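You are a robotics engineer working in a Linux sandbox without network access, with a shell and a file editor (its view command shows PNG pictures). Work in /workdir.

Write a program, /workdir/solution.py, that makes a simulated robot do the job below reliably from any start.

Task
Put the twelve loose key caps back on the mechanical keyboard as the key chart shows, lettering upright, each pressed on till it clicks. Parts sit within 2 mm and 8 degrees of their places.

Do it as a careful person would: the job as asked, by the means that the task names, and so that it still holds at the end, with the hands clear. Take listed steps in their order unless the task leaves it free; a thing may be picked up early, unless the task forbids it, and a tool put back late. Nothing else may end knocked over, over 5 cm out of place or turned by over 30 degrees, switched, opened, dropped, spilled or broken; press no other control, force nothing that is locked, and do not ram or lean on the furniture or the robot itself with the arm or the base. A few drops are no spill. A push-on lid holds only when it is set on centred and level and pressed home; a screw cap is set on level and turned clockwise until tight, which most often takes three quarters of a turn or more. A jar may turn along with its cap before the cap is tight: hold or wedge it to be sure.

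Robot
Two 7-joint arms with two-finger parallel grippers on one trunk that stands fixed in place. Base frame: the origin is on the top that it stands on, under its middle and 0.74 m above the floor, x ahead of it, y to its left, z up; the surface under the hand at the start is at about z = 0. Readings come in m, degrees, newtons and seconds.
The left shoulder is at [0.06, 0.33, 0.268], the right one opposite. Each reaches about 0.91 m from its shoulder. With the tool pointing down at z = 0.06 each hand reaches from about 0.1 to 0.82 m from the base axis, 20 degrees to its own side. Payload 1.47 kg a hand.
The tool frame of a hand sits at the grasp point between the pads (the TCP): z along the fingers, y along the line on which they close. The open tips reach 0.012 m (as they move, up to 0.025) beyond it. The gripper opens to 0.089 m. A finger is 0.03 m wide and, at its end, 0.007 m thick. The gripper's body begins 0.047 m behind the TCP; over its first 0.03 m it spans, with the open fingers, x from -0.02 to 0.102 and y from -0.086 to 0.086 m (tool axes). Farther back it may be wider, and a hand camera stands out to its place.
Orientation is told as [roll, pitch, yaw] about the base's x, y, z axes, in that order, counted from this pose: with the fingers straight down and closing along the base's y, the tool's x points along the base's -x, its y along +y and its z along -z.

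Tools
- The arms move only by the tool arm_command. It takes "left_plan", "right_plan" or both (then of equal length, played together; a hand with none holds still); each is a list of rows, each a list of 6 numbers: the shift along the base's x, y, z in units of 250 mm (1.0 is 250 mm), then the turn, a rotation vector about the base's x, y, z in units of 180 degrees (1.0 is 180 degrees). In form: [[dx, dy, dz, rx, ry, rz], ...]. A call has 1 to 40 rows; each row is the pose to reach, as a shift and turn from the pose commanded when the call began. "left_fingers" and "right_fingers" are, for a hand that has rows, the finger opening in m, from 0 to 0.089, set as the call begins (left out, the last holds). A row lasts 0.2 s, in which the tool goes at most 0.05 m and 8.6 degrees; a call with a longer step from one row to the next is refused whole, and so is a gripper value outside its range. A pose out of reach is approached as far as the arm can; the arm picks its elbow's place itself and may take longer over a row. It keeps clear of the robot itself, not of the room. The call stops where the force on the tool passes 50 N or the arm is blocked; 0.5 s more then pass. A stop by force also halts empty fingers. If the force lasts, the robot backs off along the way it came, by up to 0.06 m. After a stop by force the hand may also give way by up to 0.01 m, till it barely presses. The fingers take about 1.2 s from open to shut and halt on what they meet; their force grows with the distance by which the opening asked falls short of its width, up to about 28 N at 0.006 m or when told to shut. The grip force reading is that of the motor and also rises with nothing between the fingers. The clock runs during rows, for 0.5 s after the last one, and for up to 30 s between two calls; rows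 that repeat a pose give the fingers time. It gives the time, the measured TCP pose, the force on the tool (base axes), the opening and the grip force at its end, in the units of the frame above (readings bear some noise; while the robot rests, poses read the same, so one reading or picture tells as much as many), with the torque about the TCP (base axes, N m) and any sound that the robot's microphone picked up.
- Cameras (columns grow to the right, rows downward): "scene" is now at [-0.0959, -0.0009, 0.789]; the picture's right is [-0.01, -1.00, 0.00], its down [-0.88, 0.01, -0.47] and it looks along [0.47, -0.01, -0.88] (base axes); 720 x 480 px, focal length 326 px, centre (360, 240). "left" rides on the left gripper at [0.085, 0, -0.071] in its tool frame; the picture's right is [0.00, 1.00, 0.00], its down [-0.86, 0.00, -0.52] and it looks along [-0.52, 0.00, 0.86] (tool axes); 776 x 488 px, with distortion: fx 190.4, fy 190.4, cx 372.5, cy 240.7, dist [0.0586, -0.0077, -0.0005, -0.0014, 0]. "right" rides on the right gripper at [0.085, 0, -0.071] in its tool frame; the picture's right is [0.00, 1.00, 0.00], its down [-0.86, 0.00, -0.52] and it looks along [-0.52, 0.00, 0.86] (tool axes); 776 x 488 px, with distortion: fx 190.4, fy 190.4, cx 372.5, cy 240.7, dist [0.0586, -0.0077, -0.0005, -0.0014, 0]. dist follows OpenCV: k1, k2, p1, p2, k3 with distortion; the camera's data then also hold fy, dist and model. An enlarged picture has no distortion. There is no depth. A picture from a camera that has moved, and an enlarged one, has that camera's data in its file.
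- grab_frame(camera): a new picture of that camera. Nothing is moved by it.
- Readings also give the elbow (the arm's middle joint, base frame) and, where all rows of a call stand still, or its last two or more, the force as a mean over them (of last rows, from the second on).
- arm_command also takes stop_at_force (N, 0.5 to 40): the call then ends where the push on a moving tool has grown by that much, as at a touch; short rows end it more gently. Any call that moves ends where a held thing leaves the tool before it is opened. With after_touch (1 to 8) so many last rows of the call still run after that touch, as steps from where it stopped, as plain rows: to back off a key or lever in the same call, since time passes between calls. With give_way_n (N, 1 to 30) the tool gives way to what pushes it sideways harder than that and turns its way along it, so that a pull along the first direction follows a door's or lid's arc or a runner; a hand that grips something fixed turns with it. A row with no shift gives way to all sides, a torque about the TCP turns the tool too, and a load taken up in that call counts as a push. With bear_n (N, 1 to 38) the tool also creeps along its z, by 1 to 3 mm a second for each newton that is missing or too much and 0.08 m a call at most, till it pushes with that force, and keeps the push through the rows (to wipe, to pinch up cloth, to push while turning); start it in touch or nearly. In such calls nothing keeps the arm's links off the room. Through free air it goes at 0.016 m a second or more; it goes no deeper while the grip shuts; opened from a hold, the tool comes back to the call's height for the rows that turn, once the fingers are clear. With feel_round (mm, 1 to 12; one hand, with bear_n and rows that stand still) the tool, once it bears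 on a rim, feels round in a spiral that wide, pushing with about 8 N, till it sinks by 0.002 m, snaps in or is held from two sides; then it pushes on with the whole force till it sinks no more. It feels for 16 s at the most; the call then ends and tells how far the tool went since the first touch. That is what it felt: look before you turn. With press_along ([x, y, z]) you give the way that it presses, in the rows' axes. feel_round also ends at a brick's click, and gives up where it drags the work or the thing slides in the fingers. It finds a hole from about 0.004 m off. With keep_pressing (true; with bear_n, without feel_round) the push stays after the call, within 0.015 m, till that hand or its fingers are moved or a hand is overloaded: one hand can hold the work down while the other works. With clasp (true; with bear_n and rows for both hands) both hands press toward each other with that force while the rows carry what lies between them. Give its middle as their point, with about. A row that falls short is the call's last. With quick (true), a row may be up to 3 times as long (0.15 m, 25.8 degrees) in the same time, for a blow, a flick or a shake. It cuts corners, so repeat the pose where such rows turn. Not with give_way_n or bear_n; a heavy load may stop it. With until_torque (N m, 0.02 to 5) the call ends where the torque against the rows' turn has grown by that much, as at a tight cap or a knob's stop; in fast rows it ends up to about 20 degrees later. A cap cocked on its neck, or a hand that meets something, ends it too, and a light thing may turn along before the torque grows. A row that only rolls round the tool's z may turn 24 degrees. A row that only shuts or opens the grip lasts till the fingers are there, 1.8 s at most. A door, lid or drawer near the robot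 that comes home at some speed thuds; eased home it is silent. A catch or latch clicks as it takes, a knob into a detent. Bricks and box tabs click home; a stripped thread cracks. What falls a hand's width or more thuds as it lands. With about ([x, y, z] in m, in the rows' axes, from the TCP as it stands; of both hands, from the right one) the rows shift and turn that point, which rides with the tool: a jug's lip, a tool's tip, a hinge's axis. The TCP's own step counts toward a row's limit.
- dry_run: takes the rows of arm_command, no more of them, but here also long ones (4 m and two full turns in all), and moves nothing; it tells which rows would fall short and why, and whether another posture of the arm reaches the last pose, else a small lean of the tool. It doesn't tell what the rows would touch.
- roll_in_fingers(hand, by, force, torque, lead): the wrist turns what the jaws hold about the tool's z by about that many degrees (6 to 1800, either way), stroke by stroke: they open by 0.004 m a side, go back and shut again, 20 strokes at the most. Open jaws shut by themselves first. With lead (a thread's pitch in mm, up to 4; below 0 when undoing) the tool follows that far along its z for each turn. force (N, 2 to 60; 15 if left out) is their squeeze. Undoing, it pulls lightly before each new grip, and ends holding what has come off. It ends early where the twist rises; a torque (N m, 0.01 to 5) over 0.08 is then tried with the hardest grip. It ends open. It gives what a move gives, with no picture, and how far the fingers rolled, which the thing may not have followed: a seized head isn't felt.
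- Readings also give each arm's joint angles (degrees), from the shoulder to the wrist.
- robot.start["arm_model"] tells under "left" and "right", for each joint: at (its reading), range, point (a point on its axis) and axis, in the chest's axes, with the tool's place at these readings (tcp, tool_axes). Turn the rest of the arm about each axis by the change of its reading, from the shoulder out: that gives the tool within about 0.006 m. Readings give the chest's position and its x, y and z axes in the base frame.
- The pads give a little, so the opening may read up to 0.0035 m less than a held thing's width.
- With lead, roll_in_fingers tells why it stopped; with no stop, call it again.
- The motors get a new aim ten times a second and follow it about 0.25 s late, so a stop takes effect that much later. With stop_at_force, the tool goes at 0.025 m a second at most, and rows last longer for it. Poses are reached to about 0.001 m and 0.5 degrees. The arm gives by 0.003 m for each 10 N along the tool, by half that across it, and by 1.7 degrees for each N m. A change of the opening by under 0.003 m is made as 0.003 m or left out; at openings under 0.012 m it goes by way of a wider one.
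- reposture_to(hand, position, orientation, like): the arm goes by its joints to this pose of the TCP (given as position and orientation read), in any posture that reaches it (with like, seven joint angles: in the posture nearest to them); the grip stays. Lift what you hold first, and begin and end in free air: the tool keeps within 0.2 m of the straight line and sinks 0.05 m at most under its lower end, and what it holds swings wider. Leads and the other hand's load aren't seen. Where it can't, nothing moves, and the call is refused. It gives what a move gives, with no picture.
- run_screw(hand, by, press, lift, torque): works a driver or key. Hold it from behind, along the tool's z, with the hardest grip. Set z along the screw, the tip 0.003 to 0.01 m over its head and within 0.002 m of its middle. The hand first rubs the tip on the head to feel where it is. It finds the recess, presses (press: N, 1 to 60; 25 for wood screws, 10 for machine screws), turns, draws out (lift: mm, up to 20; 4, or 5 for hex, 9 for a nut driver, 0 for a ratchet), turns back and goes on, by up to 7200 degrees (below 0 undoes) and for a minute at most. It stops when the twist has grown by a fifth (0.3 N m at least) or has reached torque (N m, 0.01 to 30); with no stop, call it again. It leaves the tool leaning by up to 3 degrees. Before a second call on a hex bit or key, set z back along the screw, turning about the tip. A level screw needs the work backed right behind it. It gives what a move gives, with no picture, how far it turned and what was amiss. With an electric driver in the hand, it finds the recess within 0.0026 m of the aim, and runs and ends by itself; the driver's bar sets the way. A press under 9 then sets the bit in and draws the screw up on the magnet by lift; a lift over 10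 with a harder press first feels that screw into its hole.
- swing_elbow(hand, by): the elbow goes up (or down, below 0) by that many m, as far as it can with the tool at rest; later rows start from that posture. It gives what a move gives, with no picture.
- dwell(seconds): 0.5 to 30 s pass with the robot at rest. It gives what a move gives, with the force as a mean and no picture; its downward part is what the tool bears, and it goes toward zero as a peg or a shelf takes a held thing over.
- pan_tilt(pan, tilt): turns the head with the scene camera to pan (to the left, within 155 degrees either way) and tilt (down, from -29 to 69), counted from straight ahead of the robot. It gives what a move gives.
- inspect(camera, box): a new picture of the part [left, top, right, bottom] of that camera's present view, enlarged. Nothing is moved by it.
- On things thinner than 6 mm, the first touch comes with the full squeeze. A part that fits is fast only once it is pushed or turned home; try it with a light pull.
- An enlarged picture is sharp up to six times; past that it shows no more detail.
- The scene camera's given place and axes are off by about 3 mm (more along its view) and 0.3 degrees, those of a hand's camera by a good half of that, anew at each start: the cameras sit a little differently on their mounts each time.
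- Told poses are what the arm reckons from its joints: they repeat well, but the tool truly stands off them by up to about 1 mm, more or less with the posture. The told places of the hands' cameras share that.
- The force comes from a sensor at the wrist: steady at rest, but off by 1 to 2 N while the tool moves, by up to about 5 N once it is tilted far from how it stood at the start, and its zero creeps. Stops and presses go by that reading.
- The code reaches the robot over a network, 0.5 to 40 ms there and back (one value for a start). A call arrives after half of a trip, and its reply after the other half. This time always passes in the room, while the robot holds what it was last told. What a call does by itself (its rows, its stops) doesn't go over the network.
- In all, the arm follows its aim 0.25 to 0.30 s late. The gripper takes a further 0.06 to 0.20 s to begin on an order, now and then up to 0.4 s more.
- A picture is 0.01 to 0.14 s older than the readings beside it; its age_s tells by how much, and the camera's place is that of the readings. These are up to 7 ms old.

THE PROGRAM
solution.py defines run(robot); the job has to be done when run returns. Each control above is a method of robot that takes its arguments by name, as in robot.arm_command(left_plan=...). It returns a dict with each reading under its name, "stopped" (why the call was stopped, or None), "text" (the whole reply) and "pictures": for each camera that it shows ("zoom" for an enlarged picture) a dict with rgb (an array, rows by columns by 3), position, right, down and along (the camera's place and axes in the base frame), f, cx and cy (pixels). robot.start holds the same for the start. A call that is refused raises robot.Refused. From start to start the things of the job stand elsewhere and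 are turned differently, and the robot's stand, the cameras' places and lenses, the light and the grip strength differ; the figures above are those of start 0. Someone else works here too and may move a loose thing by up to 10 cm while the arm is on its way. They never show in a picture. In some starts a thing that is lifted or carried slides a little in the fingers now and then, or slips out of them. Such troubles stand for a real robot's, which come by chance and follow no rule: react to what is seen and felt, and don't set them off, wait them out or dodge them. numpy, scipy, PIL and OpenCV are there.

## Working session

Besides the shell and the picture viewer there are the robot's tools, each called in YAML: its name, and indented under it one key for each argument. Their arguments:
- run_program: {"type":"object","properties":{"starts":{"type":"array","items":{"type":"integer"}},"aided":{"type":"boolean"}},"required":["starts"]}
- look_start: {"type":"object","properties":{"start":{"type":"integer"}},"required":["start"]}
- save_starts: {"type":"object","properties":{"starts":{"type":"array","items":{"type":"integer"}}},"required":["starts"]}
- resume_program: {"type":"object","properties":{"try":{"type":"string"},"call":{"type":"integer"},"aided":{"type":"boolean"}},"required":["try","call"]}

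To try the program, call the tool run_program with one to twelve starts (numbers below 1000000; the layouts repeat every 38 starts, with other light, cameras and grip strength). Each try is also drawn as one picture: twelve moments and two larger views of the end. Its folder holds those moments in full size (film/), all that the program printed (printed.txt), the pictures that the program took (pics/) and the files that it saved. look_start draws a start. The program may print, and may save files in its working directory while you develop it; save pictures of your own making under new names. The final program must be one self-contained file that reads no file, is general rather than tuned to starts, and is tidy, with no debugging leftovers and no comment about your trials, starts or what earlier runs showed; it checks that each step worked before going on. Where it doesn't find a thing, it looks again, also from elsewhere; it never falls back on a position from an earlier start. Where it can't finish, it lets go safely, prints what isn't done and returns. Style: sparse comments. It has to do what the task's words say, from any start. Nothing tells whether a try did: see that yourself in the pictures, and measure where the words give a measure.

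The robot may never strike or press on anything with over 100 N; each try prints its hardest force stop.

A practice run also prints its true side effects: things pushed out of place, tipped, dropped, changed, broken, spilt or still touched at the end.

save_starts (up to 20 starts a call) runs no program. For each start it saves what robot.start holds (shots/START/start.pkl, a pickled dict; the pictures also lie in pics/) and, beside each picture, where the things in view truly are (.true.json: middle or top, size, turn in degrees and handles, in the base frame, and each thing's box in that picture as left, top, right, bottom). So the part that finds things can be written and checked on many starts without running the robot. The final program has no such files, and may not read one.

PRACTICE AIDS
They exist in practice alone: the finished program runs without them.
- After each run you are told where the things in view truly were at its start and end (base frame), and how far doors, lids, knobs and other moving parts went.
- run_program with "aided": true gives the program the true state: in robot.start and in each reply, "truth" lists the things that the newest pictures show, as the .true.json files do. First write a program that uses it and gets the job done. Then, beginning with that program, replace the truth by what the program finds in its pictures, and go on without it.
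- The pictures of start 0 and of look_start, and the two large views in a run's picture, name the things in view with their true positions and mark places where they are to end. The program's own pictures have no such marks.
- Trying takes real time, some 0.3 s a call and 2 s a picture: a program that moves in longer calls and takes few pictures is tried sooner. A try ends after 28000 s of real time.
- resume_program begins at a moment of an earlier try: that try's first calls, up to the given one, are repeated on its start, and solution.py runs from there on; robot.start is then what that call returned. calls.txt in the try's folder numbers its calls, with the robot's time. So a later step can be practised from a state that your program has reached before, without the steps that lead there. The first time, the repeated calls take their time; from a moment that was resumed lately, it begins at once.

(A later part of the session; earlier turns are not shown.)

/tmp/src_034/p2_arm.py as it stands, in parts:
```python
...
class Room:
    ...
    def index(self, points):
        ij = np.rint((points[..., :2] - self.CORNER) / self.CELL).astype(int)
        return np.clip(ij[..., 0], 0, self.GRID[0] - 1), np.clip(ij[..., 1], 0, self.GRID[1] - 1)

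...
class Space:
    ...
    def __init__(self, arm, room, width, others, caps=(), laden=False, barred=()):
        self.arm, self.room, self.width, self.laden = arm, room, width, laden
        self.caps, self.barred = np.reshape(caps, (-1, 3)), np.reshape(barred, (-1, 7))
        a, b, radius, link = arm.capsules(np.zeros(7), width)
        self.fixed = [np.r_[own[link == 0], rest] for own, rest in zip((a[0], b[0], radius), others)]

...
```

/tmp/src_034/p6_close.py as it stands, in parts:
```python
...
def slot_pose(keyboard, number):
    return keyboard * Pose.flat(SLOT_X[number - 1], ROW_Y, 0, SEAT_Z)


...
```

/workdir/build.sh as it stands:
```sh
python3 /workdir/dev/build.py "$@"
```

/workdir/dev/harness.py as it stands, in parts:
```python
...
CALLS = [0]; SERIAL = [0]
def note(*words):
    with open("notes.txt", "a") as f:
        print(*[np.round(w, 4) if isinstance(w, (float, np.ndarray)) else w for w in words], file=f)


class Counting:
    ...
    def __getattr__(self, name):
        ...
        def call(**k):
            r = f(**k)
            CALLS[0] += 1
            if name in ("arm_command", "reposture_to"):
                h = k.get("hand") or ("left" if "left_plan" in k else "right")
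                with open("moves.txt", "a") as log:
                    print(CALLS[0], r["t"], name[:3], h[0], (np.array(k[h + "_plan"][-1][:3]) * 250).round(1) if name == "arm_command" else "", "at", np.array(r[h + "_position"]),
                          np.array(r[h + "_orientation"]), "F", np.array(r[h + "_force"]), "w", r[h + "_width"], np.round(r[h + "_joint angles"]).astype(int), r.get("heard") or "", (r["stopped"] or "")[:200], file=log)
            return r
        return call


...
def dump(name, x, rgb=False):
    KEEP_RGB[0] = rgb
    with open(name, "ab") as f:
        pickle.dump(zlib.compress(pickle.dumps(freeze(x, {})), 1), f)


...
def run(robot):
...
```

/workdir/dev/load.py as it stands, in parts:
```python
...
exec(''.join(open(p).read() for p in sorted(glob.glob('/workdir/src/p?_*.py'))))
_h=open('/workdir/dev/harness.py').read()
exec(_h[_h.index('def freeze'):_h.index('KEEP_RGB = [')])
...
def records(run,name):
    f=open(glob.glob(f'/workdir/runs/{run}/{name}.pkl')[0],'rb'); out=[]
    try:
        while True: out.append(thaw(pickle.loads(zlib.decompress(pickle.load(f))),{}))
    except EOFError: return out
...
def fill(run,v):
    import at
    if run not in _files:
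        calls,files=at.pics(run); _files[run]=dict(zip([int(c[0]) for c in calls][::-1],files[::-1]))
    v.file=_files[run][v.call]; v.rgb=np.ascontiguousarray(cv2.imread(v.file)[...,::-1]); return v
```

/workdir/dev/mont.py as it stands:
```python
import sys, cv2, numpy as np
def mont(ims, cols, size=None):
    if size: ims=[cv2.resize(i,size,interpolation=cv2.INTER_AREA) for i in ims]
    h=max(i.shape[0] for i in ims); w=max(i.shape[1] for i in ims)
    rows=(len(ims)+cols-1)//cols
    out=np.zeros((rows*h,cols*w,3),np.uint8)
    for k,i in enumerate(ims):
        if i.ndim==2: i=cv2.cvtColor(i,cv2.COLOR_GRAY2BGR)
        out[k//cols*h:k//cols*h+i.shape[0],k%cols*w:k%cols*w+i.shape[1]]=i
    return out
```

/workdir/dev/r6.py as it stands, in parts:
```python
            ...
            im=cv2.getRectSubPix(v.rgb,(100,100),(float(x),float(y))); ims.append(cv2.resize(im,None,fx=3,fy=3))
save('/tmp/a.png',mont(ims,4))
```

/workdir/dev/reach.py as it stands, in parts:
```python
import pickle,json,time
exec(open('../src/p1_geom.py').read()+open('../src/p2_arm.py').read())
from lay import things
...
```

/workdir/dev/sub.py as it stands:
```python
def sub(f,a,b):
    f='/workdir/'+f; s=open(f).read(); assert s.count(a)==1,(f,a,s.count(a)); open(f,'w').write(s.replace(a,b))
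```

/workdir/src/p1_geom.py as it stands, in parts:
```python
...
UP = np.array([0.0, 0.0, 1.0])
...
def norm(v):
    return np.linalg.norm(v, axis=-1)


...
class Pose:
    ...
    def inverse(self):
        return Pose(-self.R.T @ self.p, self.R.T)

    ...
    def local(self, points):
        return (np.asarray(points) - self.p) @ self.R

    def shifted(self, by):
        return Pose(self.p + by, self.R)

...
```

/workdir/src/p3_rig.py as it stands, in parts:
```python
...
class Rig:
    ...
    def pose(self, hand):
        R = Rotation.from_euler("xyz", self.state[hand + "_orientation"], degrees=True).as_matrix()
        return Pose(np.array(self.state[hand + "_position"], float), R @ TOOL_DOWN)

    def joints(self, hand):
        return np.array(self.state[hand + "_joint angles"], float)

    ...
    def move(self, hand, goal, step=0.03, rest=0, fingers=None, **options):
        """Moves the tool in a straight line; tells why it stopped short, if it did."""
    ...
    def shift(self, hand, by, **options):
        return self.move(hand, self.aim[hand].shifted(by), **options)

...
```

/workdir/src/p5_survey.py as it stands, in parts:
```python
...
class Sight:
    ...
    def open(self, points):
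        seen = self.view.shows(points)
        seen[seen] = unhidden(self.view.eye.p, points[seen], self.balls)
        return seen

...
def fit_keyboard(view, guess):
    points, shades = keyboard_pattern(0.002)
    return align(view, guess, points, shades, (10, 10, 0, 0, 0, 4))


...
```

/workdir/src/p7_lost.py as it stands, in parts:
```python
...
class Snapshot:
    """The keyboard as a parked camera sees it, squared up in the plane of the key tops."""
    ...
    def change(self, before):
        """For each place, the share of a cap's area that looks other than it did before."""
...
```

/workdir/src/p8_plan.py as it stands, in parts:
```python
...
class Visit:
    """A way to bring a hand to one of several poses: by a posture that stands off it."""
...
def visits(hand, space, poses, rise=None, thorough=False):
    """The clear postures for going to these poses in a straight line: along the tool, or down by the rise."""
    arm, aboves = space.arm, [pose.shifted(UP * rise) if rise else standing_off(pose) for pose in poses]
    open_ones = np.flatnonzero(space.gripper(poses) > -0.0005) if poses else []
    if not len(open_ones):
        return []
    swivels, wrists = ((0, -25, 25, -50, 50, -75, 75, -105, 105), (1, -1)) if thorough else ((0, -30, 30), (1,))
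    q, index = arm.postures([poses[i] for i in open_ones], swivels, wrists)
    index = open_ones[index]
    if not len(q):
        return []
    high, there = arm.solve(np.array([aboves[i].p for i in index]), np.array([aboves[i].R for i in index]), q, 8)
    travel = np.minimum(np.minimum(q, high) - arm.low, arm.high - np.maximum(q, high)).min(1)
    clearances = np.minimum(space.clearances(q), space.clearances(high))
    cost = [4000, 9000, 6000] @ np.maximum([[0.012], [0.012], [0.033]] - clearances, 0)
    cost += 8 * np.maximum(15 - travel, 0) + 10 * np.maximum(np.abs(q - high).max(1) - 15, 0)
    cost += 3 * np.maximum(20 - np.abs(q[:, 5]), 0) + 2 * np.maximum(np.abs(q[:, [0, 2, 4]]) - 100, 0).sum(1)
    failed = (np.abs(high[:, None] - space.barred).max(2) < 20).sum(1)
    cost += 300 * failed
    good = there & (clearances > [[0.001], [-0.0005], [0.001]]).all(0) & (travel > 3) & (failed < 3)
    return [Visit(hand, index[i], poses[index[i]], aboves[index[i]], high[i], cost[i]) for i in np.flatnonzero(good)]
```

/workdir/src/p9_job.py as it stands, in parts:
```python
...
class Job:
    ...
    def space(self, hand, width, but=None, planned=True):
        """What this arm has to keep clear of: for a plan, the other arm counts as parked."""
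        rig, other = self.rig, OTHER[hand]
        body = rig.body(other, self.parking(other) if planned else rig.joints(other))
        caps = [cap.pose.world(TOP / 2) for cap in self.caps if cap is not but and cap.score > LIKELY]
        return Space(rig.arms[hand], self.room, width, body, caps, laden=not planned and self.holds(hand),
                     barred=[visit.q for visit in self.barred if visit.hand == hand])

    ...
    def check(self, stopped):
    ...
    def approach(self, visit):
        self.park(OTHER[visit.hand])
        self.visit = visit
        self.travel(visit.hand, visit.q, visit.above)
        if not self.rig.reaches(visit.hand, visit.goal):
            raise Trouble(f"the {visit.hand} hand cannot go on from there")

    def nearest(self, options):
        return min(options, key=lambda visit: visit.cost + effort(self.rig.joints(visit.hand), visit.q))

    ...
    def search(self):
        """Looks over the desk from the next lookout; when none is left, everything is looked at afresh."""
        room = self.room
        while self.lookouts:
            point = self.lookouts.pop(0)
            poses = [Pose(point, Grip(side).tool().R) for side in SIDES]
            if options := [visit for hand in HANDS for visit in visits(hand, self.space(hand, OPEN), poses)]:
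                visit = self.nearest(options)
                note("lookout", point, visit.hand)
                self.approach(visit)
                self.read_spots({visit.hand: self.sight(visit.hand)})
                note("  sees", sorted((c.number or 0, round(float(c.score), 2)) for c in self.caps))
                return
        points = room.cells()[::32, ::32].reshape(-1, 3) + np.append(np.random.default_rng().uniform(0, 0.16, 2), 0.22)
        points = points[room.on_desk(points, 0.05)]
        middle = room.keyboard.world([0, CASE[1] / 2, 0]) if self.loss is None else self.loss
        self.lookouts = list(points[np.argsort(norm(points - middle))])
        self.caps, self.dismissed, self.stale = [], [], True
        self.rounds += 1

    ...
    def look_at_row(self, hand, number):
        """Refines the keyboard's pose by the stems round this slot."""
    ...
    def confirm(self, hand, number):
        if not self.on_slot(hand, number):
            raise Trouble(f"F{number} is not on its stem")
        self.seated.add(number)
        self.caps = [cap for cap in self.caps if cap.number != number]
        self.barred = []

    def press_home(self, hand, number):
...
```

```bash
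cd /workdir; python3 - <<'EOF'
exec(open('dev/sub.py').read())
s=open('src/p8_plan.py').read()
i=s.index('    travel = np.minimum(np.minimum(q, high)')
s=s[:i]+'''    least, most = np.minimum(q, high), np.maximum(q, high)
    travel = np.minimum(least - arm.low, arm.high - most).min(1)
    up_there = space.clearances(high)
    clearances = np.minimum(space.clearances(q), up_there)
    goals = np.array([poses[i].p for i in index])
    failed = sum((np.abs(high - visit.q).max(1) < 20) & (norm(goals - visit.goal.p) < 0.012) for visit in space.barred)
    cost = [4000, 9000, 6000] @ np.maximum([[0.012], [0.012], [0.033]] - clearances, 0)
    cost += 120000 * np.maximum(0.006 - up_there[1], 0) + 300 * failed
    cost += 8 * np.maximum(15 - travel, 0) + 10 * np.maximum((most - least).max(1) - 15, 0)
    cost += 15 * np.maximum(36 - least[:, 3], 0) + 3 * np.maximum(20 - np.abs(q[:, 5]), 0)
    cost += 2 * np.maximum(np.abs(q[:, [0, 2, 4]]) - 100, 0).sum(1)
    good = there & (clearances > [[0.001], [-0.0005], [0.001]]).all(0) & (travel > 3) & (least[:, 3] > 22) & (failed < 3)
    return [Visit(hand, index[i], poses[index[i]], aboves[index[i]], high[i], cost[i]) for i in np.flatnonzero(good)]
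'''
open('src/p8_plan.py','w').write(s)
sub('src/p2_arm.py','np.reshape(caps, (-1, 3)), np.reshape(barred, (-1, 7))','np.reshape(caps, (-1, 3)), barred')
sub('src/p9_job.py','barred=[visit.q for visit in','barred=[visit for visit in')
sub('src/p9_job.py','''cap.number != number]
        self.barred = []
''','''cap.number != number]
''')
sub('src/p9_job.py','self.caps, self.dismissed, self.stale = [], [], True','self.caps, self.dismissed, self.barred, self.stale = [], [], [], True')
EOF
python3 dev/v1.py 0 5 8 12 25 27 30 32 34 35
```

```text
0 [ 0.126 -0.268] 91 l (90, -24, -30, 0, 0.034) [ 33  37  47 117 -21  21 147] 109 route 3 t 0.2 0.4
0 [ 0.052 -0.219] 111 l (270, -24, 0, 0, 0.034) [ 46  26  46 128 -71  27 -99] 33 route 5 t 0.7 2.4
5 [ 0.02  -0.227] 110 l (180, -24, 0, 0, 0.034) [  57   23   35  128  -64   18 -113] 48 route 2 t 0.7 1.5
5 [ 0.031 -0.087] 102 l (270, -12, -15, 0, 0.034) [ 38  15  50 134  -1  42  65] 67 route 1 t 0.9 0.0
5 [-0.009  0.245] 109 r (270, 24, 0, 0, 0.034) [ 56  27  37 125 -56  14  42] 167 route 11 t 0.7 3.7
5 [0.04  0.255] 78 l (180, 54, 0, 0.003, 0.034) [  24   15   62  153   -7   75 -166] 326 route 2 t 0.8 0.5
5 [ 0.143 -0.282] 96 l (0, -24, 0, 0, 0.034) [ 52  36  25 103  14  37  97] 41 route 1 t 0.3 0.0
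8 [-0.041 -0.064] 86 r (270, -24, 0, 0, 0.034) [ 99  11  49 150 126 -41 145] 129 route 3 t 0.3 2.0
8 [0.016 0.084] 96 r (0, -12, 0, 0, 0.034) [ 34  26  61 127 -21  52  46] 202 route 2 t 0.9 0.4
12 [ 0.105 -0.255] 87 l (0, 44, 0, 0, 0.034) [  73   23    5  124   93   27 -129] 93 route 1 t 0.2 0.0
12 [-0.032  0.274] 108 l (270, 54, 0, 0, 0.034) [ 56 -25 115 148  12  77 157] 146 route 5 t 0.2 1.4
25 [0.152 0.313] 94 r (180, -24, 0, 0, 0.034) [55 48 25 81  7 54 85] 91 route 1 t 0.2 0.0
27 [ 0.062 -0.242] 88 l (0, -34, 0, 0, 0.034) [  91   34  -24  114  -99  -36 -113] 100 route 3 t 0.4 0.6
30 [ 0.152 -0.337] 92 r (180, 44, 30, 0, 0.034) [  63  -15  -74  159  -12   71 -166] 180 route 2 t 1.0 0.4
30 [ 0.098 -0.249] 89 l (180, -34, 0, 0, 0.034) [  84   31  -17  116  -97  -27 -109] 33 route 2 t 0.3 0.6
32 [0.068 0.039] 88 r (90, 34, 0, 0, 0.034) [  34   31   46  117   -4   70 -144] 104 route 1 t 0.2 0.0
34 [ 0.048 -0.402] 73 r (0, 62, 0, 0.003, 0.034) [-36  30 -53 145  16  82 159] 129 route 5 t 0.8 1.2
35 [ 0.041 -0.404] 76 r (270, 62, 15, 0, 0.034) [-35  30 -53 145  15  82 159] 103 route 1 t 0.1 0.0
35 [ 0.088 -0.236] 98 l (0, -34, 0, 0, 0.034) [  77   27   -8  123  -91  -21 -116] 15 route 1 t 0.5 0.0
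```

```bash
cd /workdir; python3 - <<'EOF'
import json
t=json.load(open('shots/37/pics/'+[f for f in __import__('os').listdir('shots/37/pics') if 'scene' in f and 'true' in f][0]))
print(str(t)[:900])
EOF
cat > dev/x5.py <<'EOF'
def experiment(job):
    rig = job.rig
    rng = np.random.default_rng(int(abs(rig.joints("left")).sum() * 10 + rig.plain["scene"].rgb.sum()) % 100000)
    dropped, carry = {}, Job.carry
    MODES = globals().get("DROP_MODES", ["slot", "keys", "desk", "slot", "behind"])

    def dropping(self):
        hold = self.held
        if not hold.square or dropped.get(hold.number, 0) >= 1 or rng.random() < 0.25:
            return carry(self)
        hand, kb, mode = hold.hand, self.room.keyboard, MODES[rng.integers(len(MODES))]
        seats = self.seats(hand, hold.number, [hold.pose.inverse()])
        if not seats:
            return carry(self)
        dropped[hold.number] = dropped.get(hold.number, 0) + 1
        if mode == "desk":
            self.check(rig.shift(hand, UP * rng.uniform(0, 0.06)))
            by = np.r_[rng.normal(0, 0.01, 2), 0.03]
        else:
            self.approach(self.nearest(seats))
            if mode == "keys":
                self.check(rig.shift(hand, kb.R @ [rng.uniform(-0.03, 0.03), -rng.uniform(0.02, 0.09), rng.uniform(0, 0.04)]))
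            if mode == "behind":
                self.check(rig.shift(hand, kb.R @ [rng.uniform(-0.01, 0.01), rng.uniform(0.012, 0.03), 0.01]))
            if mode == "low":
                self.look_at_row(hand, hold.number)
                home = slot_pose(self.room.keyboard, hold.number) * hold.pose.inverse()
                self.check(rig.move(hand, home.shifted(UP * rng.uniform(0.007, 0.02)), step=0.01))
            by = np.r_[rng.normal(0, 0.012, 2), 0.01] * (mode != "low")
        note("INJECT", mode, hold.number, kb.local(rig.pose(hand).p))
        aim = rig.aim[hand]
        rig.move(hand, Pose(aim.p + by, Rotation.from_rotvec(rng.normal(0, 5, 3) * (mode != "low"), degrees=True).as_matrix() @ aim.R), step=0.008, rest=2, fingers=0.03)
        rig.shift(hand, UP * 0.03, fingers=0.0, rest=4)
        self.check(None)

    Job.carry = dropping
    job.run()
EOF
python3 - <<'EOF'
exec(open('/workdir/dev/sub.py').read())
sub('dev/harness.py','''            return r
        return call
''','''            if name == "grab_frame" and r.get("truth"):
                dump("truth.pkl", (CALLS[0], k["camera"], r["truth"]))
            return r
        return call
''')
EOF
sh build.sh exp=x5.py
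```

```text
{'time_s': 0.0, 'things': [{'name': 'key cap', 'centre': [0.28, 0.0, 0.006], 'size': [0.018, 0.018, 0.012], 'yaw': 3.0, 'tilt': 0, 'foot_top_z': [0.0, 0.012], 'box': [265, 268, 274, 277]}, {'name': 'key cap', 'centre': [0.205, -0.046, 0.006], 'size': [0.018, 0.018, 0.012], 'yaw': -111.0, 'tilt': 0, 'foot_top_z': [0.0, 0.012], 'box': [294, 282, 302, 290]}, {'name': 'key cap', 'centre': [0.395, -0.522, 0.006], 'size': [0.018, 0.018, 0.012], 'yaw': 29.0, 'tilt': 0, 'foot_top_z': [0.0, 0.012]}, {'name': 'key cap', 'centre': [0.1, -0.648, 0.006], 'size': [0.018, 0.018, 0.012], 'yaw': -26.0, 'tilt': 0, 'foot_top_z': [0.0, 0.012], 'box': [489, 204, 497, 211]}, {'name': 'key cap', 'centre': [0.207, -0.662, 0.006], 'size': [0.018, 0.018, 0.012], 'yaw': -65.0, 'tilt': 0, 'foot_top_z': [0.0, 0.012]}, {'name': 'key cap', 'centre': [0.329, -0.051, 0.006], 'size': [0.018, 0.018, 0.012], 'yaw': -124.0,
2025 lines
```

run_program:
  starts: [37,29]
  aided: true

```text
start 37: the program ran to its end; ended at 997 s after 879 calls; force stops 0; side effects: none; picture: runs/036_start37/film.png
truly, at the start (base frame, m): key cap middle [0.28, 0.0, 0.006], turned 3.0 degrees; key cap middle [0.205, -0.046, 0.006], turned -111.0 degrees; key cap middle [0.395, -0.522, 0.006], turned 29.0 degrees; key cap middle [0.1, -0.648, 0.006], turned -26.0 degrees; key cap middle [0.207, -0.662, 0.006], turned -65.0 degrees; key cap middle [0.329, -0.051, 0.006], turned -124.0 degrees; key cap middle [0.277, -0.524, 0.006], turned -72.0 degrees; key cap middle [0.109, -0.18, 0.006], turned 114.0 degrees; key cap middle [0.074, -0.076, 0.006], turned 132.0 degrees; key cap middle [0.232, -0.086, 0.006], turned -168.0 degrees; key cap middle [0.351, -0.704, 0.006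], turned 121.0 degrees; key cap middle [0.272, -0.679, 0.006], turned -24.0 degrees; key chart middle [0.54, -0.261, 0.089], turned -71.0 degrees; mechanical keyboard middle [0.28, -0.3, 0.018], turned -90.0 degrees
truly, at the end (base frame, m): key cap middle [0.335, -0.173, 0.03], turned -91.0 degrees; key cap middle [0.335, -0.192, 0.03], turned -90.0 degrees; key cap middle [0.335, -0.212, 0.03], turned -89.0 degrees; key cap middle [0.336, -0.231, 0.03], turned -90.0 degrees; key cap middle [0.336, -0.259, 0.03], turned -90.0 degrees; key cap middle [0.336, -0.278, 0.03], turned -90.0 degrees; key cap middle [0.336, -0.297, 0.03], turned -90.0 degrees; key cap middle [0.336, -0.316, 0.03], turned -90.0 degrees; key cap middle [0.336, -0.345, 0.03], turned -90.0 degrees; key cap middle [0.336, -0.364, 0.03], turned -89.0 degrees; key cap middle [0.336, -0.383, 0.03], turned -93.0 degrees; key cap middle [0.336, -0.402, 0.03], turned -89.0 degrees
TROUBLE a cap slipped out of the fingers
TROUBLE a cap slipped out of the fingers
TROUBLE a cap slipped out of the fingers
TROUBLE a cap slipped out of the fingers
TROUBLE a cap slipped out of the fingers
TROUBLE a cap slipped out of the fingers
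TROUBLE a cap slipped out of the fingers
TROUBLE a cap slipped out of the fingers
All twelve caps are on.

start 29: the program ran to its end; ended at 2595 s after 2458 calls; force stops 0; side effects: none; picture: runs/036_start29/film.png
truly, at the start (base frame, m): key cap middle [0.247, -0.034, 0.006], turned 49.0 degrees; key cap middle [0.349, -0.102, 0.006], turned -83.0 degrees; key cap middle [0.298, -0.725, 0.006], turned 162.0 degrees; key cap middle [0.166, -0.674, 0.006], turned -67.0 degrees; key cap middle [0.148, -0.587, 0.006], turned 31.0 degrees; key cap middle [0.332, -0.004, 0.006], turned -78.0 degrees; key cap middle [0.092, -0.644, 0.006], turned 146.0 degrees; key cap middle [0.076, -0.114, 0.006], turned -167.0 degrees; key cap middle [0.137, 0.041, 0.006], turned 179.0 degrees; key cap middle [0.338, -0.293, 0.006], turned -138.0 degrees; key cap middle [0.241, -0.646, 0.006], turned -35.0 degrees; key cap middle [0.241, -0.572, 0.006], turned 114.0 degrees
truly, at the end (base frame, m): key cap middle [0.285, -0.224, 0.03], turned -89.0 degrees; key cap middle [0.285, -0.243, 0.03], turned -90.0 degrees; key cap middle [0.285, -0.262, 0.03], turned -89.0 degrees; key cap middle [0.285, -0.281, 0.03], turned -90.0 degrees; key cap middle [0.35, -0.13, 0.006], turned -90.0 degrees; key cap middle [0.271, -0.317, 0.027], turned 25.0 degrees; key cap middle [0.27, -0.383, 0.024], turned -97.0 degrees; key cap middle [0.285, -0.367, 0.03], turned -90.0 degrees; key cap middle [0.294, -0.395, 0.029], turned -91.0 degrees; key cap middle [0.27, -0.416, 0.024], turned -91.0 degrees; key cap middle [0.286, -0.433, 0.03], turned -89.0 degrees; key cap middle [0.286, -0.452, 0.03], turned -90.0 degrees
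TROUBLE a cap slipped out of the fingers
TROUBLE no cap is between the fingers
TROUBLE no cap is between the fingers
TROUBLE no cap is between the fingers
TROUBLE no cap is between the fingers
TROUBLE no cap is between the fingers
TROUBLE no cap is between the fingers
TROUBLE no cap is between the fingers
TROUBLE no cap is between the fingers
TROUBLE no cap is between the fingers
TROUBLE no cap is between the fingers
TROUBLE no cap is between the fingers
TROUBLE no cap is between the fingers
TROUBLE no cap is between the fingers
TROUBLE no cap is between the fingers
TROUBLE no cap is between the fingers
TROUBLE a cap slipped out of the fingers
TROUBLE a cap slipped out of the fingers
TROUBLE a cap slipped out of the fingers
TROUBLE a cap slipped out of the fingers
TROUBLE a cap slipped out of the fingers
TROUBLE a cap slipped out of the fingers
TROUBLE a cap slipped out of the fingers
TROUBLE the stem for F5 is not where it was
TROUBLE the stem for F5 is not where it was
TROUBLE the stem for F5 is not where it was
TROUBLE stopped in row 3 (left hand): the force on the tool changed by as much as was as
TROUBLE a cap slipped out of the fingers
TROUBLE a cap slipped out of the fingers
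TROUBLE F9 cannot be pressed home
TROUBLE F9 cannot be pressed home
TROUBLE the stem for F5 is not where it was
TROUBLE stopped in row 3 (left hand): the force on the tool changed by as much as was as
TROUBLE stopped in row 3 (right hand): the force on the tool changed by as much as was a
TROUBLE the stem for F5 is not where it was
TROUBLE stopped in row 3 (right hand): the force on the tool changed by as much as was a
TROUBLE stopped in row 3 (right hand): the force on the tool changed by as much as was a
TROUBLE stopped in row 3 (right hand): the force on the tool changed by as much as was a
TROUBLE stopped in row 3 (right hand): the force on the tool changed by as much as was a
TROUBLE the left hand does not get there
TROUBLE the left hand does not get there
Not done: F5, F6, F7, F9, F10 not on the keyboard.
```

```bash
cd /workdir; grep -E "INJECT|DROP|stray|^fish|outline|gripped|put down|TROUBLE|^FNone|lookout" runs/036_start37/notes.txt | cut -c1-170 | awk '/gripped/ && prev !~ /fish|outline|FNone/ {prev=$0; next} {print; prev=$0}' | head -90
```

```text
INJECT desk 2 [-0.2538 -0.0721  0.1163]
  DROP at [ 0.2069 -0.0492  0.1766] None None
TROUBLE a cap slipped out of the fingers
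  stray [ 0.142 -0.061  0.024] 0.13753808 ['scene', 'left', 'right']
FNone None [ 0.2088 -0.0462  0.    ] 0 90 0 0 0 0.03 False left [ 37.   5.  31. 142.  -4.  34. -19.] 0
  outline 101 0.31 [-18.2   3.4   0. ] -25
  gripped 0.0159 22.8 [-0.   0.3 -0.2] False
INJECT slot 1 [-0.126   0.0541  0.0945]
  DROP at [ 0.3162 -0.1639  0.135 ] None None
TROUBLE a cap slipped out of the fingers
  stray [-0.126  0.061  0.024] 0.9219653 ['scene', 'left', 'right']
fish [-0.126  0.061  0.024] left 0.038 [-0.126   0.061   0.0555] [  0.   0. 180.] 375 375
FNone None [ 0.1438 -0.0287  0.    ] 0 90 0 0 0 0.03 False left [ 45.  -3.  32. 149.   3.  33. -15.] 31
  outline 180 0.78 [-2.4 -1.   0. ] 10
FNone 180 [ 0.1413 -0.0298  0.    ] 10 180 -34 0 0 0.03 True left [ 26.  11.  31. 138.  33.  52.  42.] 5
  outline 180 0.8 [0.5 0.4 0. ] 10
  gripped 0.0181 22.7 [-0.6 -0.4  0.1] False
  put down [ 0.14 -0.1   0.  ] 180.0 [-0.2 -0.3 -1.5]
FNone None [ 0.14 -0.1   0.  ] 180 180 0 0 0 0.03 False left [ 48.  11.  31. 135.  -9.  36. -94.] 0
  outline 101 0.82 [-2.1 -0.   0. ] 180
FNone 101 [ 0.1379 -0.1     0.    ] 180 180 -34 0 0.004 0.03 True right [104. -20.  -0. 170. -46.  49. -39.] 81
  outline 101 0.81 [ 0.7 -0.6  0. ] 180
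  gripped 0.0181 23.1 [ 0.1 -0.1 -0.2] False
  put down [ 0.2  -0.04  0.  ] 120.0 [ 0.4 -0.  -1.7]
INJECT slot 6 [-0.0216  0.0537  0.0944]
  DROP at [ 0.3398 -0.2712  0.1351] None None
TROUBLE a cap slipped out of the fingers
  stray [-0.063  0.044  0.027] 0.9064142 ['scene', 'left', 'right']
fish [-0.063  0.044  0.027] left 0.038 [-0.063   0.052   0.0555] [ -0.  -0. -90.] 316 316
  gripped 0.0185 23.1 [-0.4 -0.1  0.1] False
  put down [ 0.41 -0.28  0.  ] 90.0 [-0.2  0.   1.9]
FNone None [ 0.41 -0.28  0.  ] 90 0 0 0 0 0.03 False left [ 60.  60.   0.  51.  -0.  69. -30.] 0
  outline 180 0.72 [ 1.  -6.5  0. ] 100
FNone 180 [ 0.411  -0.2865  0.    ] 100 180 -34 0 0 0.03 True left [ 77.  40. -20. 100.  72.  22. 101.] 11
  outline 180 0.52 [-0.1  1.5  0. ] 95
  gripped 0.0185 23.3 [-0.4 -0.4  0.1] False
  put down [ 0.41 -0.34  0.  ] -90.0 [-0.3 -0.2 -1.8]
FNone None [ 0.41 -0.34  0.  ] -90 180 0 0 0 0.03 False right [ -2.  -5.  -0. 153.  -0.  32.  88.] 0
  outline 101 0.86 [-0.7 -3.1  0. ] -90
FNone 101 [ 0.4093 -0.3431  0.    ] -90 180 -34 0 0.004 0.03 True right [-24.   7.   1. 142.  39.  54.  37.] 5
  outline 101 0.6 [ 0.3 -0.   0. ] -90
  gripped 0.0181 22.5 [-0.2 -0.1 -0. ] False
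  put down [ 0.41 -0.31  0.  ] 90.0 [ 0.6 -0.1 -1.6]
INJECT slot 11 [0.0787 0.0539 0.095 ]
  DROP at [ 0.3315 -0.3684  0.1338] None None
TROUBLE a cap slipped out of the fingers
  stray [0.087 0.061 0.024] 0.922801 ['scene', 'left', 'right']
fish [0.087 0.061 0.024] right 0.038 [0.0766 0.067  0.0555] [  0.   0. -30.] 574 574
  gripped 0.0159 23.1 [ 0.2  0.3 -0.3] False
INJECT slot 10 [0.0594 0.0541 0.0947]
  DROP at [ 0.3446 -0.3645  0.1336] None None
TROUBLE a cap slipped out of the fingers
  stray [0.067 0.061 0.024] 0.93604344 ['scene', 'left', 'right']
fish [0.067 0.061 0.024] right 0.038 [0.059  0.061  0.0555] [  0.   0. 180.] 466 466
  gripped 0.0166 22.6 [-5.3  0.2 -1.4] False
  put down [ 0.41 -0.37  0.  ] 90.0 [ 0.1  0.2 -8. ]
FNone None [ 0.41 -0.37  0.  ] 90 0 0 0 0 0.03 False right [ -7.  -5.  -0. 152.  -0.  33.  83.] 0
  gripped 0.0155 23.1 [-0.1  0.   0.3] False
  put down [ 0.29 -0.04  0.  ] 180.0 [-0.2 -0.7 -0.5]
  put down [ 0.14 -0.13  0.  ] 120.0 [ 0.3 -0.  -0.1]
INJECT slot 3 [-0.0828  0.0547  0.0947]
  DROP at [ 0.3531 -0.2182  0.1339] None None
TROUBLE a cap slipped out of the fingers
  stray [-0.09   0.056  0.034] 0.9509082 ['scene', 'left', 'right']
fish [-0.09   0.056  0.034] left 0.029 [-0.082   0.056   0.0555] [  0.   0. 180.] 191 191
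  gripped 0.0155 22.9 [-0.1 -0.1  0.4] False
INJECT keys 4 [-0.0453 -0.0089  0.132 ]
  DROP at [ 0.2714 -0.2451  0.1711] None None
TROUBLE a cap slipped out of the fingers
  stray [-0.054 -0.003  0.041] 0.74377567 ['scene', 'left', 'right']
fish [-0.054 -0.003  0.041] left 0.038 [-0.054  -0.003   0.0625] [  0.   0. 180.] 0 0
  gripped 0.017 23.1 [ 0.2 -0.4  0.1] False
  put down [ 0.14 -0.1   0.  ] 60.0 [-0.1 -0.2 -2.2]
FNone None [ 0.14 -0.1   0.  ] 60 0 0 0 0 0.03 False left [ 48.  11.  31. 135.  -9.  36. -34.] 0
  gripped 0.0159 23.5 [-0.2 -0.1  0.2] False
  put down [ 0.32 -0.04  0.  ] -90.0 [-0.2 -0.1  1.3]
  put down [ 0.41 -0.28  0.  ] -90.0 [ 0.4 -0.2  1.5]
INJECT desk 5 [ 0.3581 -0.0786  0.1154]
  DROP at [ 0.196  -0.6636  0.1749] None None
TROUBLE a cap slipped out of the fingers
```

```bash
cd /workdir; grep -E "INJECT|DROP|stray|^fish|outline|gripped|put down|TROUBLE|^FNone|lookout|on slot" runs/036_start29/notes.txt | cut -c1-150 | awk '/gripped/ && prev !~ /fish|outline|FNone|on slot None/ {prev=$0; next} {print; prev=$0}' | head -60
```

```text
  on slot 2 0.979 [ 0.7 -0.6  0. ] 0.2
INJECT slot 1 [-0.1314  0.0537  0.0951]
  DROP at [ 0.2999 -0.2227  0.1344] None None
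TROUBLE a cap slipped out of the fingers
  stray [0.112 0.021 0.041] 0.45639428 ['scene', 'left', 'right']
fish [0.112 0.021 0.041] right 0.038 [0.112  0.021  0.0625] [  -0.   -0. -120.] 0 65
  on slot None
  gripped 0.0 22.3 [-0.1 -0.3  0.9] False
TROUBLE no cap is between the fingers
  stray [-0.174  0.01   0.024] 0.6775916 ['scene', 'left', 'right']
fish [-0.174  0.01   0.024] right 0.038 [-0.2037  0.01    0.0325] [-69.   0. 166.] 564 588
  gripped 0.0 22.6 [ 0.1 -0.3  0.4] False
TROUBLE no cap is between the fingers
  stray [-0.174  0.011  0.024] 0.6941867 ['scene', 'left', 'right']
fish [-0.174  0.011  0.024] right 0.038 [-0.2037  0.011   0.0325] [-69.   0. 166.] 564 628
  on slot None
  gripped 0.0 22.7 [0.  0.5 0.4] False
TROUBLE no cap is between the fingers
  stray [-0.144  0.019  0.041] 0.70060414 ['scene', 'left', 'right']
fish [-0.144  0.019  0.041] left 0.038 [-0.144   0.019   0.0625] [  0.   0. 180.] 0 0
  gripped 0.0 23.0 [ 0.  -0.2  0. ] False
TROUBLE no cap is between the fingers
  stray [-0.174  0.016  0.027] 0.6659934 ['scene', 'left', 'right']
fish [-0.174  0.016  0.027] right 0.038 [-0.1882  0.016   0.0579] [  0. -24.   0.] 572 572
  on slot None
  gripped 0.0 22.8 [-0.1  0.2  0. ] False
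TROUBLE no cap is between the fingers
  stray [-0.175  0.011  0.024] 0.7153265 ['scene', 'left', 'right']
fish [-0.175  0.011  0.024] right 0.038 [-0.2047  0.011   0.0311] [-69.   0. 166.] 541 651
  gripped 0.0 22.8 [0.  0.5 0.3] False
TROUBLE no cap is between the fingers
  stray [-0.176  0.022  0.024] 0.66457576 ['scene', 'left', 'right']
fish [-0.176  0.022  0.024] right 0.038 [-0.2057  0.022   0.0311] [-69.   0. 166.] 541 554
  on slot None
  gripped 0.0 22.1 [ 0.1 -0.   0.7] False
TROUBLE no cap is between the fingers
  stray [-0.143  0.019  0.041] 0.7132103 ['scene', 'left', 'right']
fish [-0.143  0.019  0.041] left 0.038 [-0.143   0.019   0.0625] [  -0.   -0. -150.] 0 0
  gripped 0.0 22.5 [ 0.1 -0.2 -0.2] False
TROUBLE no cap is between the fingers
  stray [-0.181 -0.01   0.024] 0.6432019 ['scene', 'left', 'right']
fish [-0.181 -0.01   0.024] left 0.038 [-0.193  -0.01    0.0455] [  0.   0. 180.] 199 217
  on slot None
  gripped 0.0 22.7 [-0.   0.3 -0.2] False
TROUBLE no cap is between the fingers
  stray [-0.176  0.011  0.027] 0.66150546 ['scene', 'left', 'right']
fish [-0.176  0.011  0.027] right 0.038 [-0.1977  0.011   0.0481] [-69.   0. 166.] 448 464
  gripped 0.0 22.2 [ 0.7 -0.2  0.4] False
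TROUBLE no cap is between the fingers
  stray [-0.175  0.015  0.027] 0.70448786 ['scene', 'left', 'right']
fish [-0.175  0.015  0.027] right 0.038 [-0.1967  0.015   0.0495] [-69.   0. 166.] 499 540
  on slot None
  gripped 0.0 22.9 [-0.4  0.1  0.3] False
TROUBLE no cap is between the fingers
  stray [-0.169  0.059  0.041] 0.8369317 ['scene', 'left', 'right']
fish [-0.169  0.059  0.041] left 0.038 [-0.169   0.059   0.0625] [  0.   0. 180.] 0 0
  gripped 0.0 22.4 [-0.4 -0.2  0.1] False
TROUBLE no cap is between the fingers
  stray [-0.175  0.011  0.024] 0.41537964 ['scene', 'left', 'right']
fish [-0.175  0.011  0.024] right 0.038 [-0.2007  0.011   0.0453] [-69.   0. 166.] 601 682
```

```bash
cd /workdir; grep -E "INJECT|DROP|stray|^fish|outline|gripped|put down|TROUBLE|^FNone|lookout|on slot|^@.*back" runs/036_start29/notes.txt | cut -c1-150 | awk '/gripped/ && prev !~ /fish|outline|FNone|on slot None/ {prev=$0; next} {print; prev=$0}' | sed -n '66,190p' | grep -v "on slot [0-9]* 0.9.* 0\.[0-9]$" | cut -c1-130; cat > dev/w1.py <<'EOF'
exec(open('/workdir/dev/load.py').read())
run=sys.argv[1]
V=records(run,'views'); S=records(run,'states')
# states just after surveys
for c,j in S[:40]:
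    print(c,j.stray,sorted(j.seated),j.stale,end=' | ')
EOF
python3 dev/w1.py 036_start29 | cut -c1-1500
```

```text
@ 424 t 396.1 back off
  stray [-0.169  0.059  0.041] 0.8369317 ['scene', 'left', 'right']
fish [-0.169  0.059  0.041] left 0.038 [-0.169   0.059   0.0625] [  0.   0. 180.] 0 0
  gripped 0.0 22.4 [-0.4 -0.2  0.1] False
TROUBLE no cap is between the fingers
@ 457 t 427.7 back off
  stray [-0.175  0.011  0.024] 0.41537964 ['scene', 'left', 'right']
fish [-0.175  0.011  0.024] right 0.038 [-0.2007  0.011   0.0453] [-69.   0. 166.] 601 682
  on slot None
  gripped 0.0 22.6 [-0.2  0.3  0.1] False
TROUBLE no cap is between the fingers
@ 489 t 457.9 back off
  stray [-0.179  0.012  0.024] 0.59817135 ['scene', 'left', 'right']
fish [-0.179  0.012  0.024] left 0.038 [-0.191   0.012   0.0455] [  0.   0. 180.] 199 221
  gripped 0.0 22.8 [0.3 0.3 0.9] False
TROUBLE no cap is between the fingers
@ 524 t 491.6 back off
  stray [-0.175  0.014  0.024] 0.69711286 ['scene', 'left', 'right']
fish [-0.175  0.014  0.024] left 0.038 [-0.2047  0.014   0.0311] [-69.   0. 166.] 541 620
  on slot None
  gripped 0.0 23.3 [-0.3 -0.2  0.2] False
TROUBLE no cap is between the fingers
@ 556 t 521.0 back off
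FNone None [ 0.2396 -0.5702  0.    ] 114 0 0 0 0 0.03 False right [-26. -17. -31. 162. -16.  34.  24.] 33
FNone None [ 0.3488 -0.2462  0.    ] 0 90 0 0 0 0.03 False right [ 16. -15.   0. 162.   0.  32. 106.] 0
  outline 180 0.89 [-4.4 -3.3  0. ] 15
FNone 180 [ 0.3444 -0.2495  0.    ] 15 270 -34 0 0 0.03 True right [ 11.  -2.  30. 152. -38.  53. -34.] 5
  outline 180 0.86 [ 0.3 -0.6  0. ] 15
  gripped 0.018 27.8 [ 0.1  0.6 -0.3] False
  put down [ 0.35 -0.4   0.  ] -90.0 [ 0.1  0.5 -1.5]
FNone None [ 0.35 -0.4   0.  ] -90 180 0 0 0 0.03 False right [ 14. -17. -31. 163. -16.  34.  88.] 0
  outline 101 0.85 [ 0.  -0.4  0. ] -90
FNone 101 [ 0.35   -0.4004  0.    ] -90 180 -34 0 0.004 0.03 True right [ -6.   4. -30. 145.  34.  59.  28.] 5
  outline 101 0.87 [-0.   0.7  0. ] -90
  gripped 0.018 28.0 [ 0.2 -0.  -0.1] False
  put down [ 0.35 -0.34  0.  ] 90.0 [ 0.4 -0.1 -1.3]
INJECT behind 12 [0.094  0.0826 0.105 ]
  DROP at [ 0.3274 -0.4327  0.1451] None None
TROUBLE a cap slipped out of the fingers
@ 644 t 625.9 back off
FNone None [ 0.4088 -0.3512  0.    ] 0 0 0 15 0 0.034 False right [ -3.  -5.  -0. 153.   0.  32. 162.] 50
  outline 180 0.85 [-1.3 -3.8  0. ] 20
FNone 180 [ 0.4075 -0.355   0.    ] 20 180 48 0 0 0.03 True right [   6.  -15.  -28.  172.  123.   28. -161.] 146
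  outline 180 0.93 [-0.9  0.1  0. ] 20
  gripped 0.018 27.8 [ 0.9 -0.  -0.6] False
  put down [ 0.35 -0.22  0.  ] 90.0 [-0.4  0.1 -1.1]
FNone None [ 0.35 -0.22  0.  ] 90 0 0 0 0 0.03 False right [ -8. -15.  31. 160.  14.  33. 101.] 0
  outline 101 0.67 [-0.5  6.9  0. ] 90
FNone 101 [ 0.3495 -0.2131  0.    ] 90 180 -34 0 0.004 0.03 True right [ 13.   9.  30. 139. -33.  63. -24.] 5
  outline 101 0.86 [ 0.  -2.8  0. ] 90
  gripped 0.018 27.9 [-0.4  0.  -0.1] False
  put down [ 0.35 -0.22  0.  ] -90.0 [-0.2  0.4 -1.5]
INJECT slot 10 [0.0637 0.054  0.0948]
  DROP at [ 0.2739 -0.4154  0.135 ] None None
TROUBLE a cap slipped out of the fingers
@ 724 t 731.1 back off
INJECT slot 6 [-0.0202  0.0542  0.0952]
  DROP at [ 0.2765 -0.3262  0.1345] None None
TROUBLE a cap slipped out of the fingers
@ 755 t 761.5 back off
INJECT slot 7 [-0.0025  0.053   0.0948]
  DROP at [ 0.2809 -0.3646  0.134 ] None None
TROUBLE a cap slipped out of the fingers
@ 821 t 829.9 back off
INJECT desk 3 [0.3726 0.0609 0.0997]
  DROP at [ 0.2948 -0.725   0.1588] None None
TROUBLE a cap slipped out of the fingers
@ 845 t 855.8 back off
INJECT desk 4 [ 0.3273 -0.062   0.1042]
  DROP at [ 0.1572 -0.6631  0.1639] None None
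TROUBLE a cap slipped out of the fingers
@ 910 t 926.9 back off
FNone None [ 0.1488 -0.6587  0.    ] 0 90 0 0 0 0.03 False right [-44.  -8. -32. 155.  -8.  33.  21.] 0
  outline 180 0.69 [2.  9.2 0. ] 25
FNone 180 [ 0.1507 -0.6496  0.    ] 25 180 -34 0 0 0.03 True right [-19.   0. -32. 150. -46.  49. -39.] 5
  outline 180 0.84 [-0.4  0.1  0. ] 25
  gripped 0.018 28.5 [-0.4  0.5 -0.2] False
  put down [ 0.2  -0.64  0.  ] -150.0 [ 0.1 -0.1 -1.4]
FNone None [ 0.2  -0.64  0.  ] -150 180 0 0 0 0.03 False right [-35.  -8. -32. 155.  -8.  33.  90.] 0
  outline 101 0.79 [-0.7 -1.1 -0. ] -145
FNone 101 [ 0.1993 -0.6411 -0.    ] -145 180 -34 0 0.004 0.03 True right [-57.  10. -30. 138.  39.  60.  30.] 5
  outline 101 0.9 [ 0.2  0.9 -0. ] -150
  gripped 0.018 27.8 [ 0.3 -0.7  0.5] False
  put down [ 0.17 -0.67  0.  ] 0.0 [-0.1  0.5 -1.4]
INJECT desk 5 [ 0.2366 -0.0821  0.127 ]
  DROP at [ 0.1458 -0.5886  0.1864] None None
TROUBLE a cap slipped out of the fingers
@ 988 t 1021.0 back off
TROUBLE the stem for F5 is not where it was
@ 1021 t 1052.6 back off
  put down [ 0.29 -0.1   0.  ] -60.0 [ 0.1 -0.2  0.1]
TROUBLE the stem for F5 is not where it was
@ 1056 t 1088.5 back off
  put down [ 0.35 -0.13  0.  ] -90.0 [-0.  -0.  -0.3]
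TROUBLE the stem for F5 is not where it was
@ 1089 t 1122.6 back off
  put down [ 0.35 -0.13  0.  ] -90.0 [0.1 0.3 0.2]
TROUBLE stopped in row 3 (left hand): the force on the tool changed by as much as was asked; the commanded pose now lies on the ro
@ 1128 t 1163.8 back off
  put down [ 0.35 -0.13  0.  ] -90.0 [0.3 0.1 0.3]
INJECT slot 8 [0.0185 0.0541 0.0947]
  DROP at [ 0.2723 -0.3881  0.1339] None None
TROUBLE a cap slipped out of the fingers
@ 1169 t 1211.5 back off
FNone None [ 0.3312 -0.4338  0.    ] 0 180 0 0 0 0.03 False right [-21. -17.   0. 164.   0.  33. -21.] 4
  outline 180 0.72 [-2.8 -4.2  0. ] 0
FNone 180 [ 0.3284 -0.438   0.    ] 0 180 0 0 0 0.03 False right [-22. -17.   0. 165.   0.  33. -22.] 15
  outline 180 0.82 [-0.   0.3  0. ] 0
  gripped 0.018 27.5 [ 0.1 -0.3  0.2] False
  put down [ 0.32 -0.58  0.  ] -30.0 [-0.   0.  -0.1]
FNone None [ 0.32 -0.58  0.  ] -30 180 0 0 0 0.03 False right [-44.  -3.  -0. 151.   0.  33. -14.] 0
  outline 180 0.77 [-0.1 -0.4  0. ] -30
FNone 180 [ 0.3199 -0.5804  0.    ] -30 270 -34 0 0 0.03 True right [-21.   2.  -1. 148. -49.  47. -42.] 5
  outline 180 0.57 [-0.4 -0.5  0. ] -30
  gripped 0.018 28.0 [-0.4  0.5  0.2] False
  put down [ 0.29 -0.61  0.  ] -120.0 [-0.1  0.4 -1.4]
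FNone None [ 0.29 -0.61  0.  ] -120 90 0 0 0 0.03 False right [-51.  -3.  -0. 151.   0.  33. 159.] 0
  outline 101 0.62 [-0.2 -1.3  0. ] -120
FNone 101 [ 0.2898 -0.6113  0.    ] -120 180 -34 0 0.004 0.03 True right [-41.  17. -30. 129.  37.  66.  25.] 5
  outline 101 0.73 [-0.1  0.9  0. ] -120
  gripped 0.018 27.5 [-0.1  0.4 -0.4] False
  put down [ 0.26 -0.61  0.  ] 30.0 [-0.3 -0.2 -1.4]
FNone None [ 0.26 -0.61  0.  ] 30 180 0 0 0 0.03 False right [-54.  -6.  -0. 154.   0.  32. -84.] 0
0 None [] True | 5 None [] True | 26 None [] False | 39 None [] False | 63 None [2] False | 76 None [2] False | 80 None [2] True | 81 None [2] True | 99 [0.112 0.021 0.041] [2] False | 111 None [2] True | 113 None [2] True | 131 [-0.174  0.01   0.024] [2] False | 141 None [2] True | 143 None [2] True | 162 [-0.174  0.011  0.024] [2] False | 172 None [2] True | 174 None [2] True | 195 [-0.144  0.019  0.041] [2] False | 205 None [2] True | 207 None [2] True | 227 [-0.174  0.016  0.027] [2] False | 237 None [2] True | 239 None [2] True | 259 [-0.175  0.011  0.024] [2] False | 268 None [2] True | 270 None [2] True | 290 [-0.176  0.022  0.024] [2] False | 301 None [2] True | 303 None [2] True | 323 [-0.143  0.019  0.041] [2] False | 330 None [2] True | 332 None [2] True | 351 [-0.181 -0.01   0.024] [2] False | 361 None [2] True | 363 None [2] True | 383 [-0.176  0.011  0.027] [2] False | 395 None [2] True | 397 None [2] True | 417 [-0.175  0.015  0.027] [2] False | 424 None [2] True | 
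```

```bash
cd /workdir; cat > dev/w1.py <<'EOF'
exec(open('/workdir/dev/load.py').read())
run=sys.argv[1]; call=int(sys.argv[2])
V=records(run,'views'); S=records(run,'states')
job=[j for c,j in S if c==call][0]
vs=[fill(run,v) for v in V if call-3<v.call<=call]
rows=[]
for v in vs:
    print(v.call,v.name,v.file, fit_keyboard(v,job.room.keyboard)[1], (fit_keyboard(v,job.room.keyboard)[0].p-job.room.keyboard.p)*1000)
    now=Snapshot(v,job.room.keyboard,job.seated); ref=job.references[v.name]; ch=now.change(ref)
    ims=[np.clip(ref.image*16,0,255),np.clip(now.image*16,0,255),np.clip(ch*255,0,255)]
    rows.append(np.hstack([cv2.resize(np.uint8(i[::-1]),None,fx=.7,fy=.7) for i in ims]))
cv2.imwrite('/tmp/a.png',np.vstack(rows))
cv2.imwrite('/tmp/b.png',np.hstack([cv2.resize(v.rgb[...,::-1],(582,366)) for v in vs]))
EOF
python3 dev/w1.py 036_start29 131
```

```text
129 scene /workdir/runs/036_start29/pics/145_zoom.png 0.5773553412465138 [2.8846 1.1437 0.    ]
130 left /workdir/runs/036_start29/pics/146_zoom.png 0.6693766480394537 [2.5773 0.1826 0.    ]
131 right /workdir/runs/036_start29/pics/147_zoom.png 0.6031942611065715 [0.6656 0.0499 0.    ]
```

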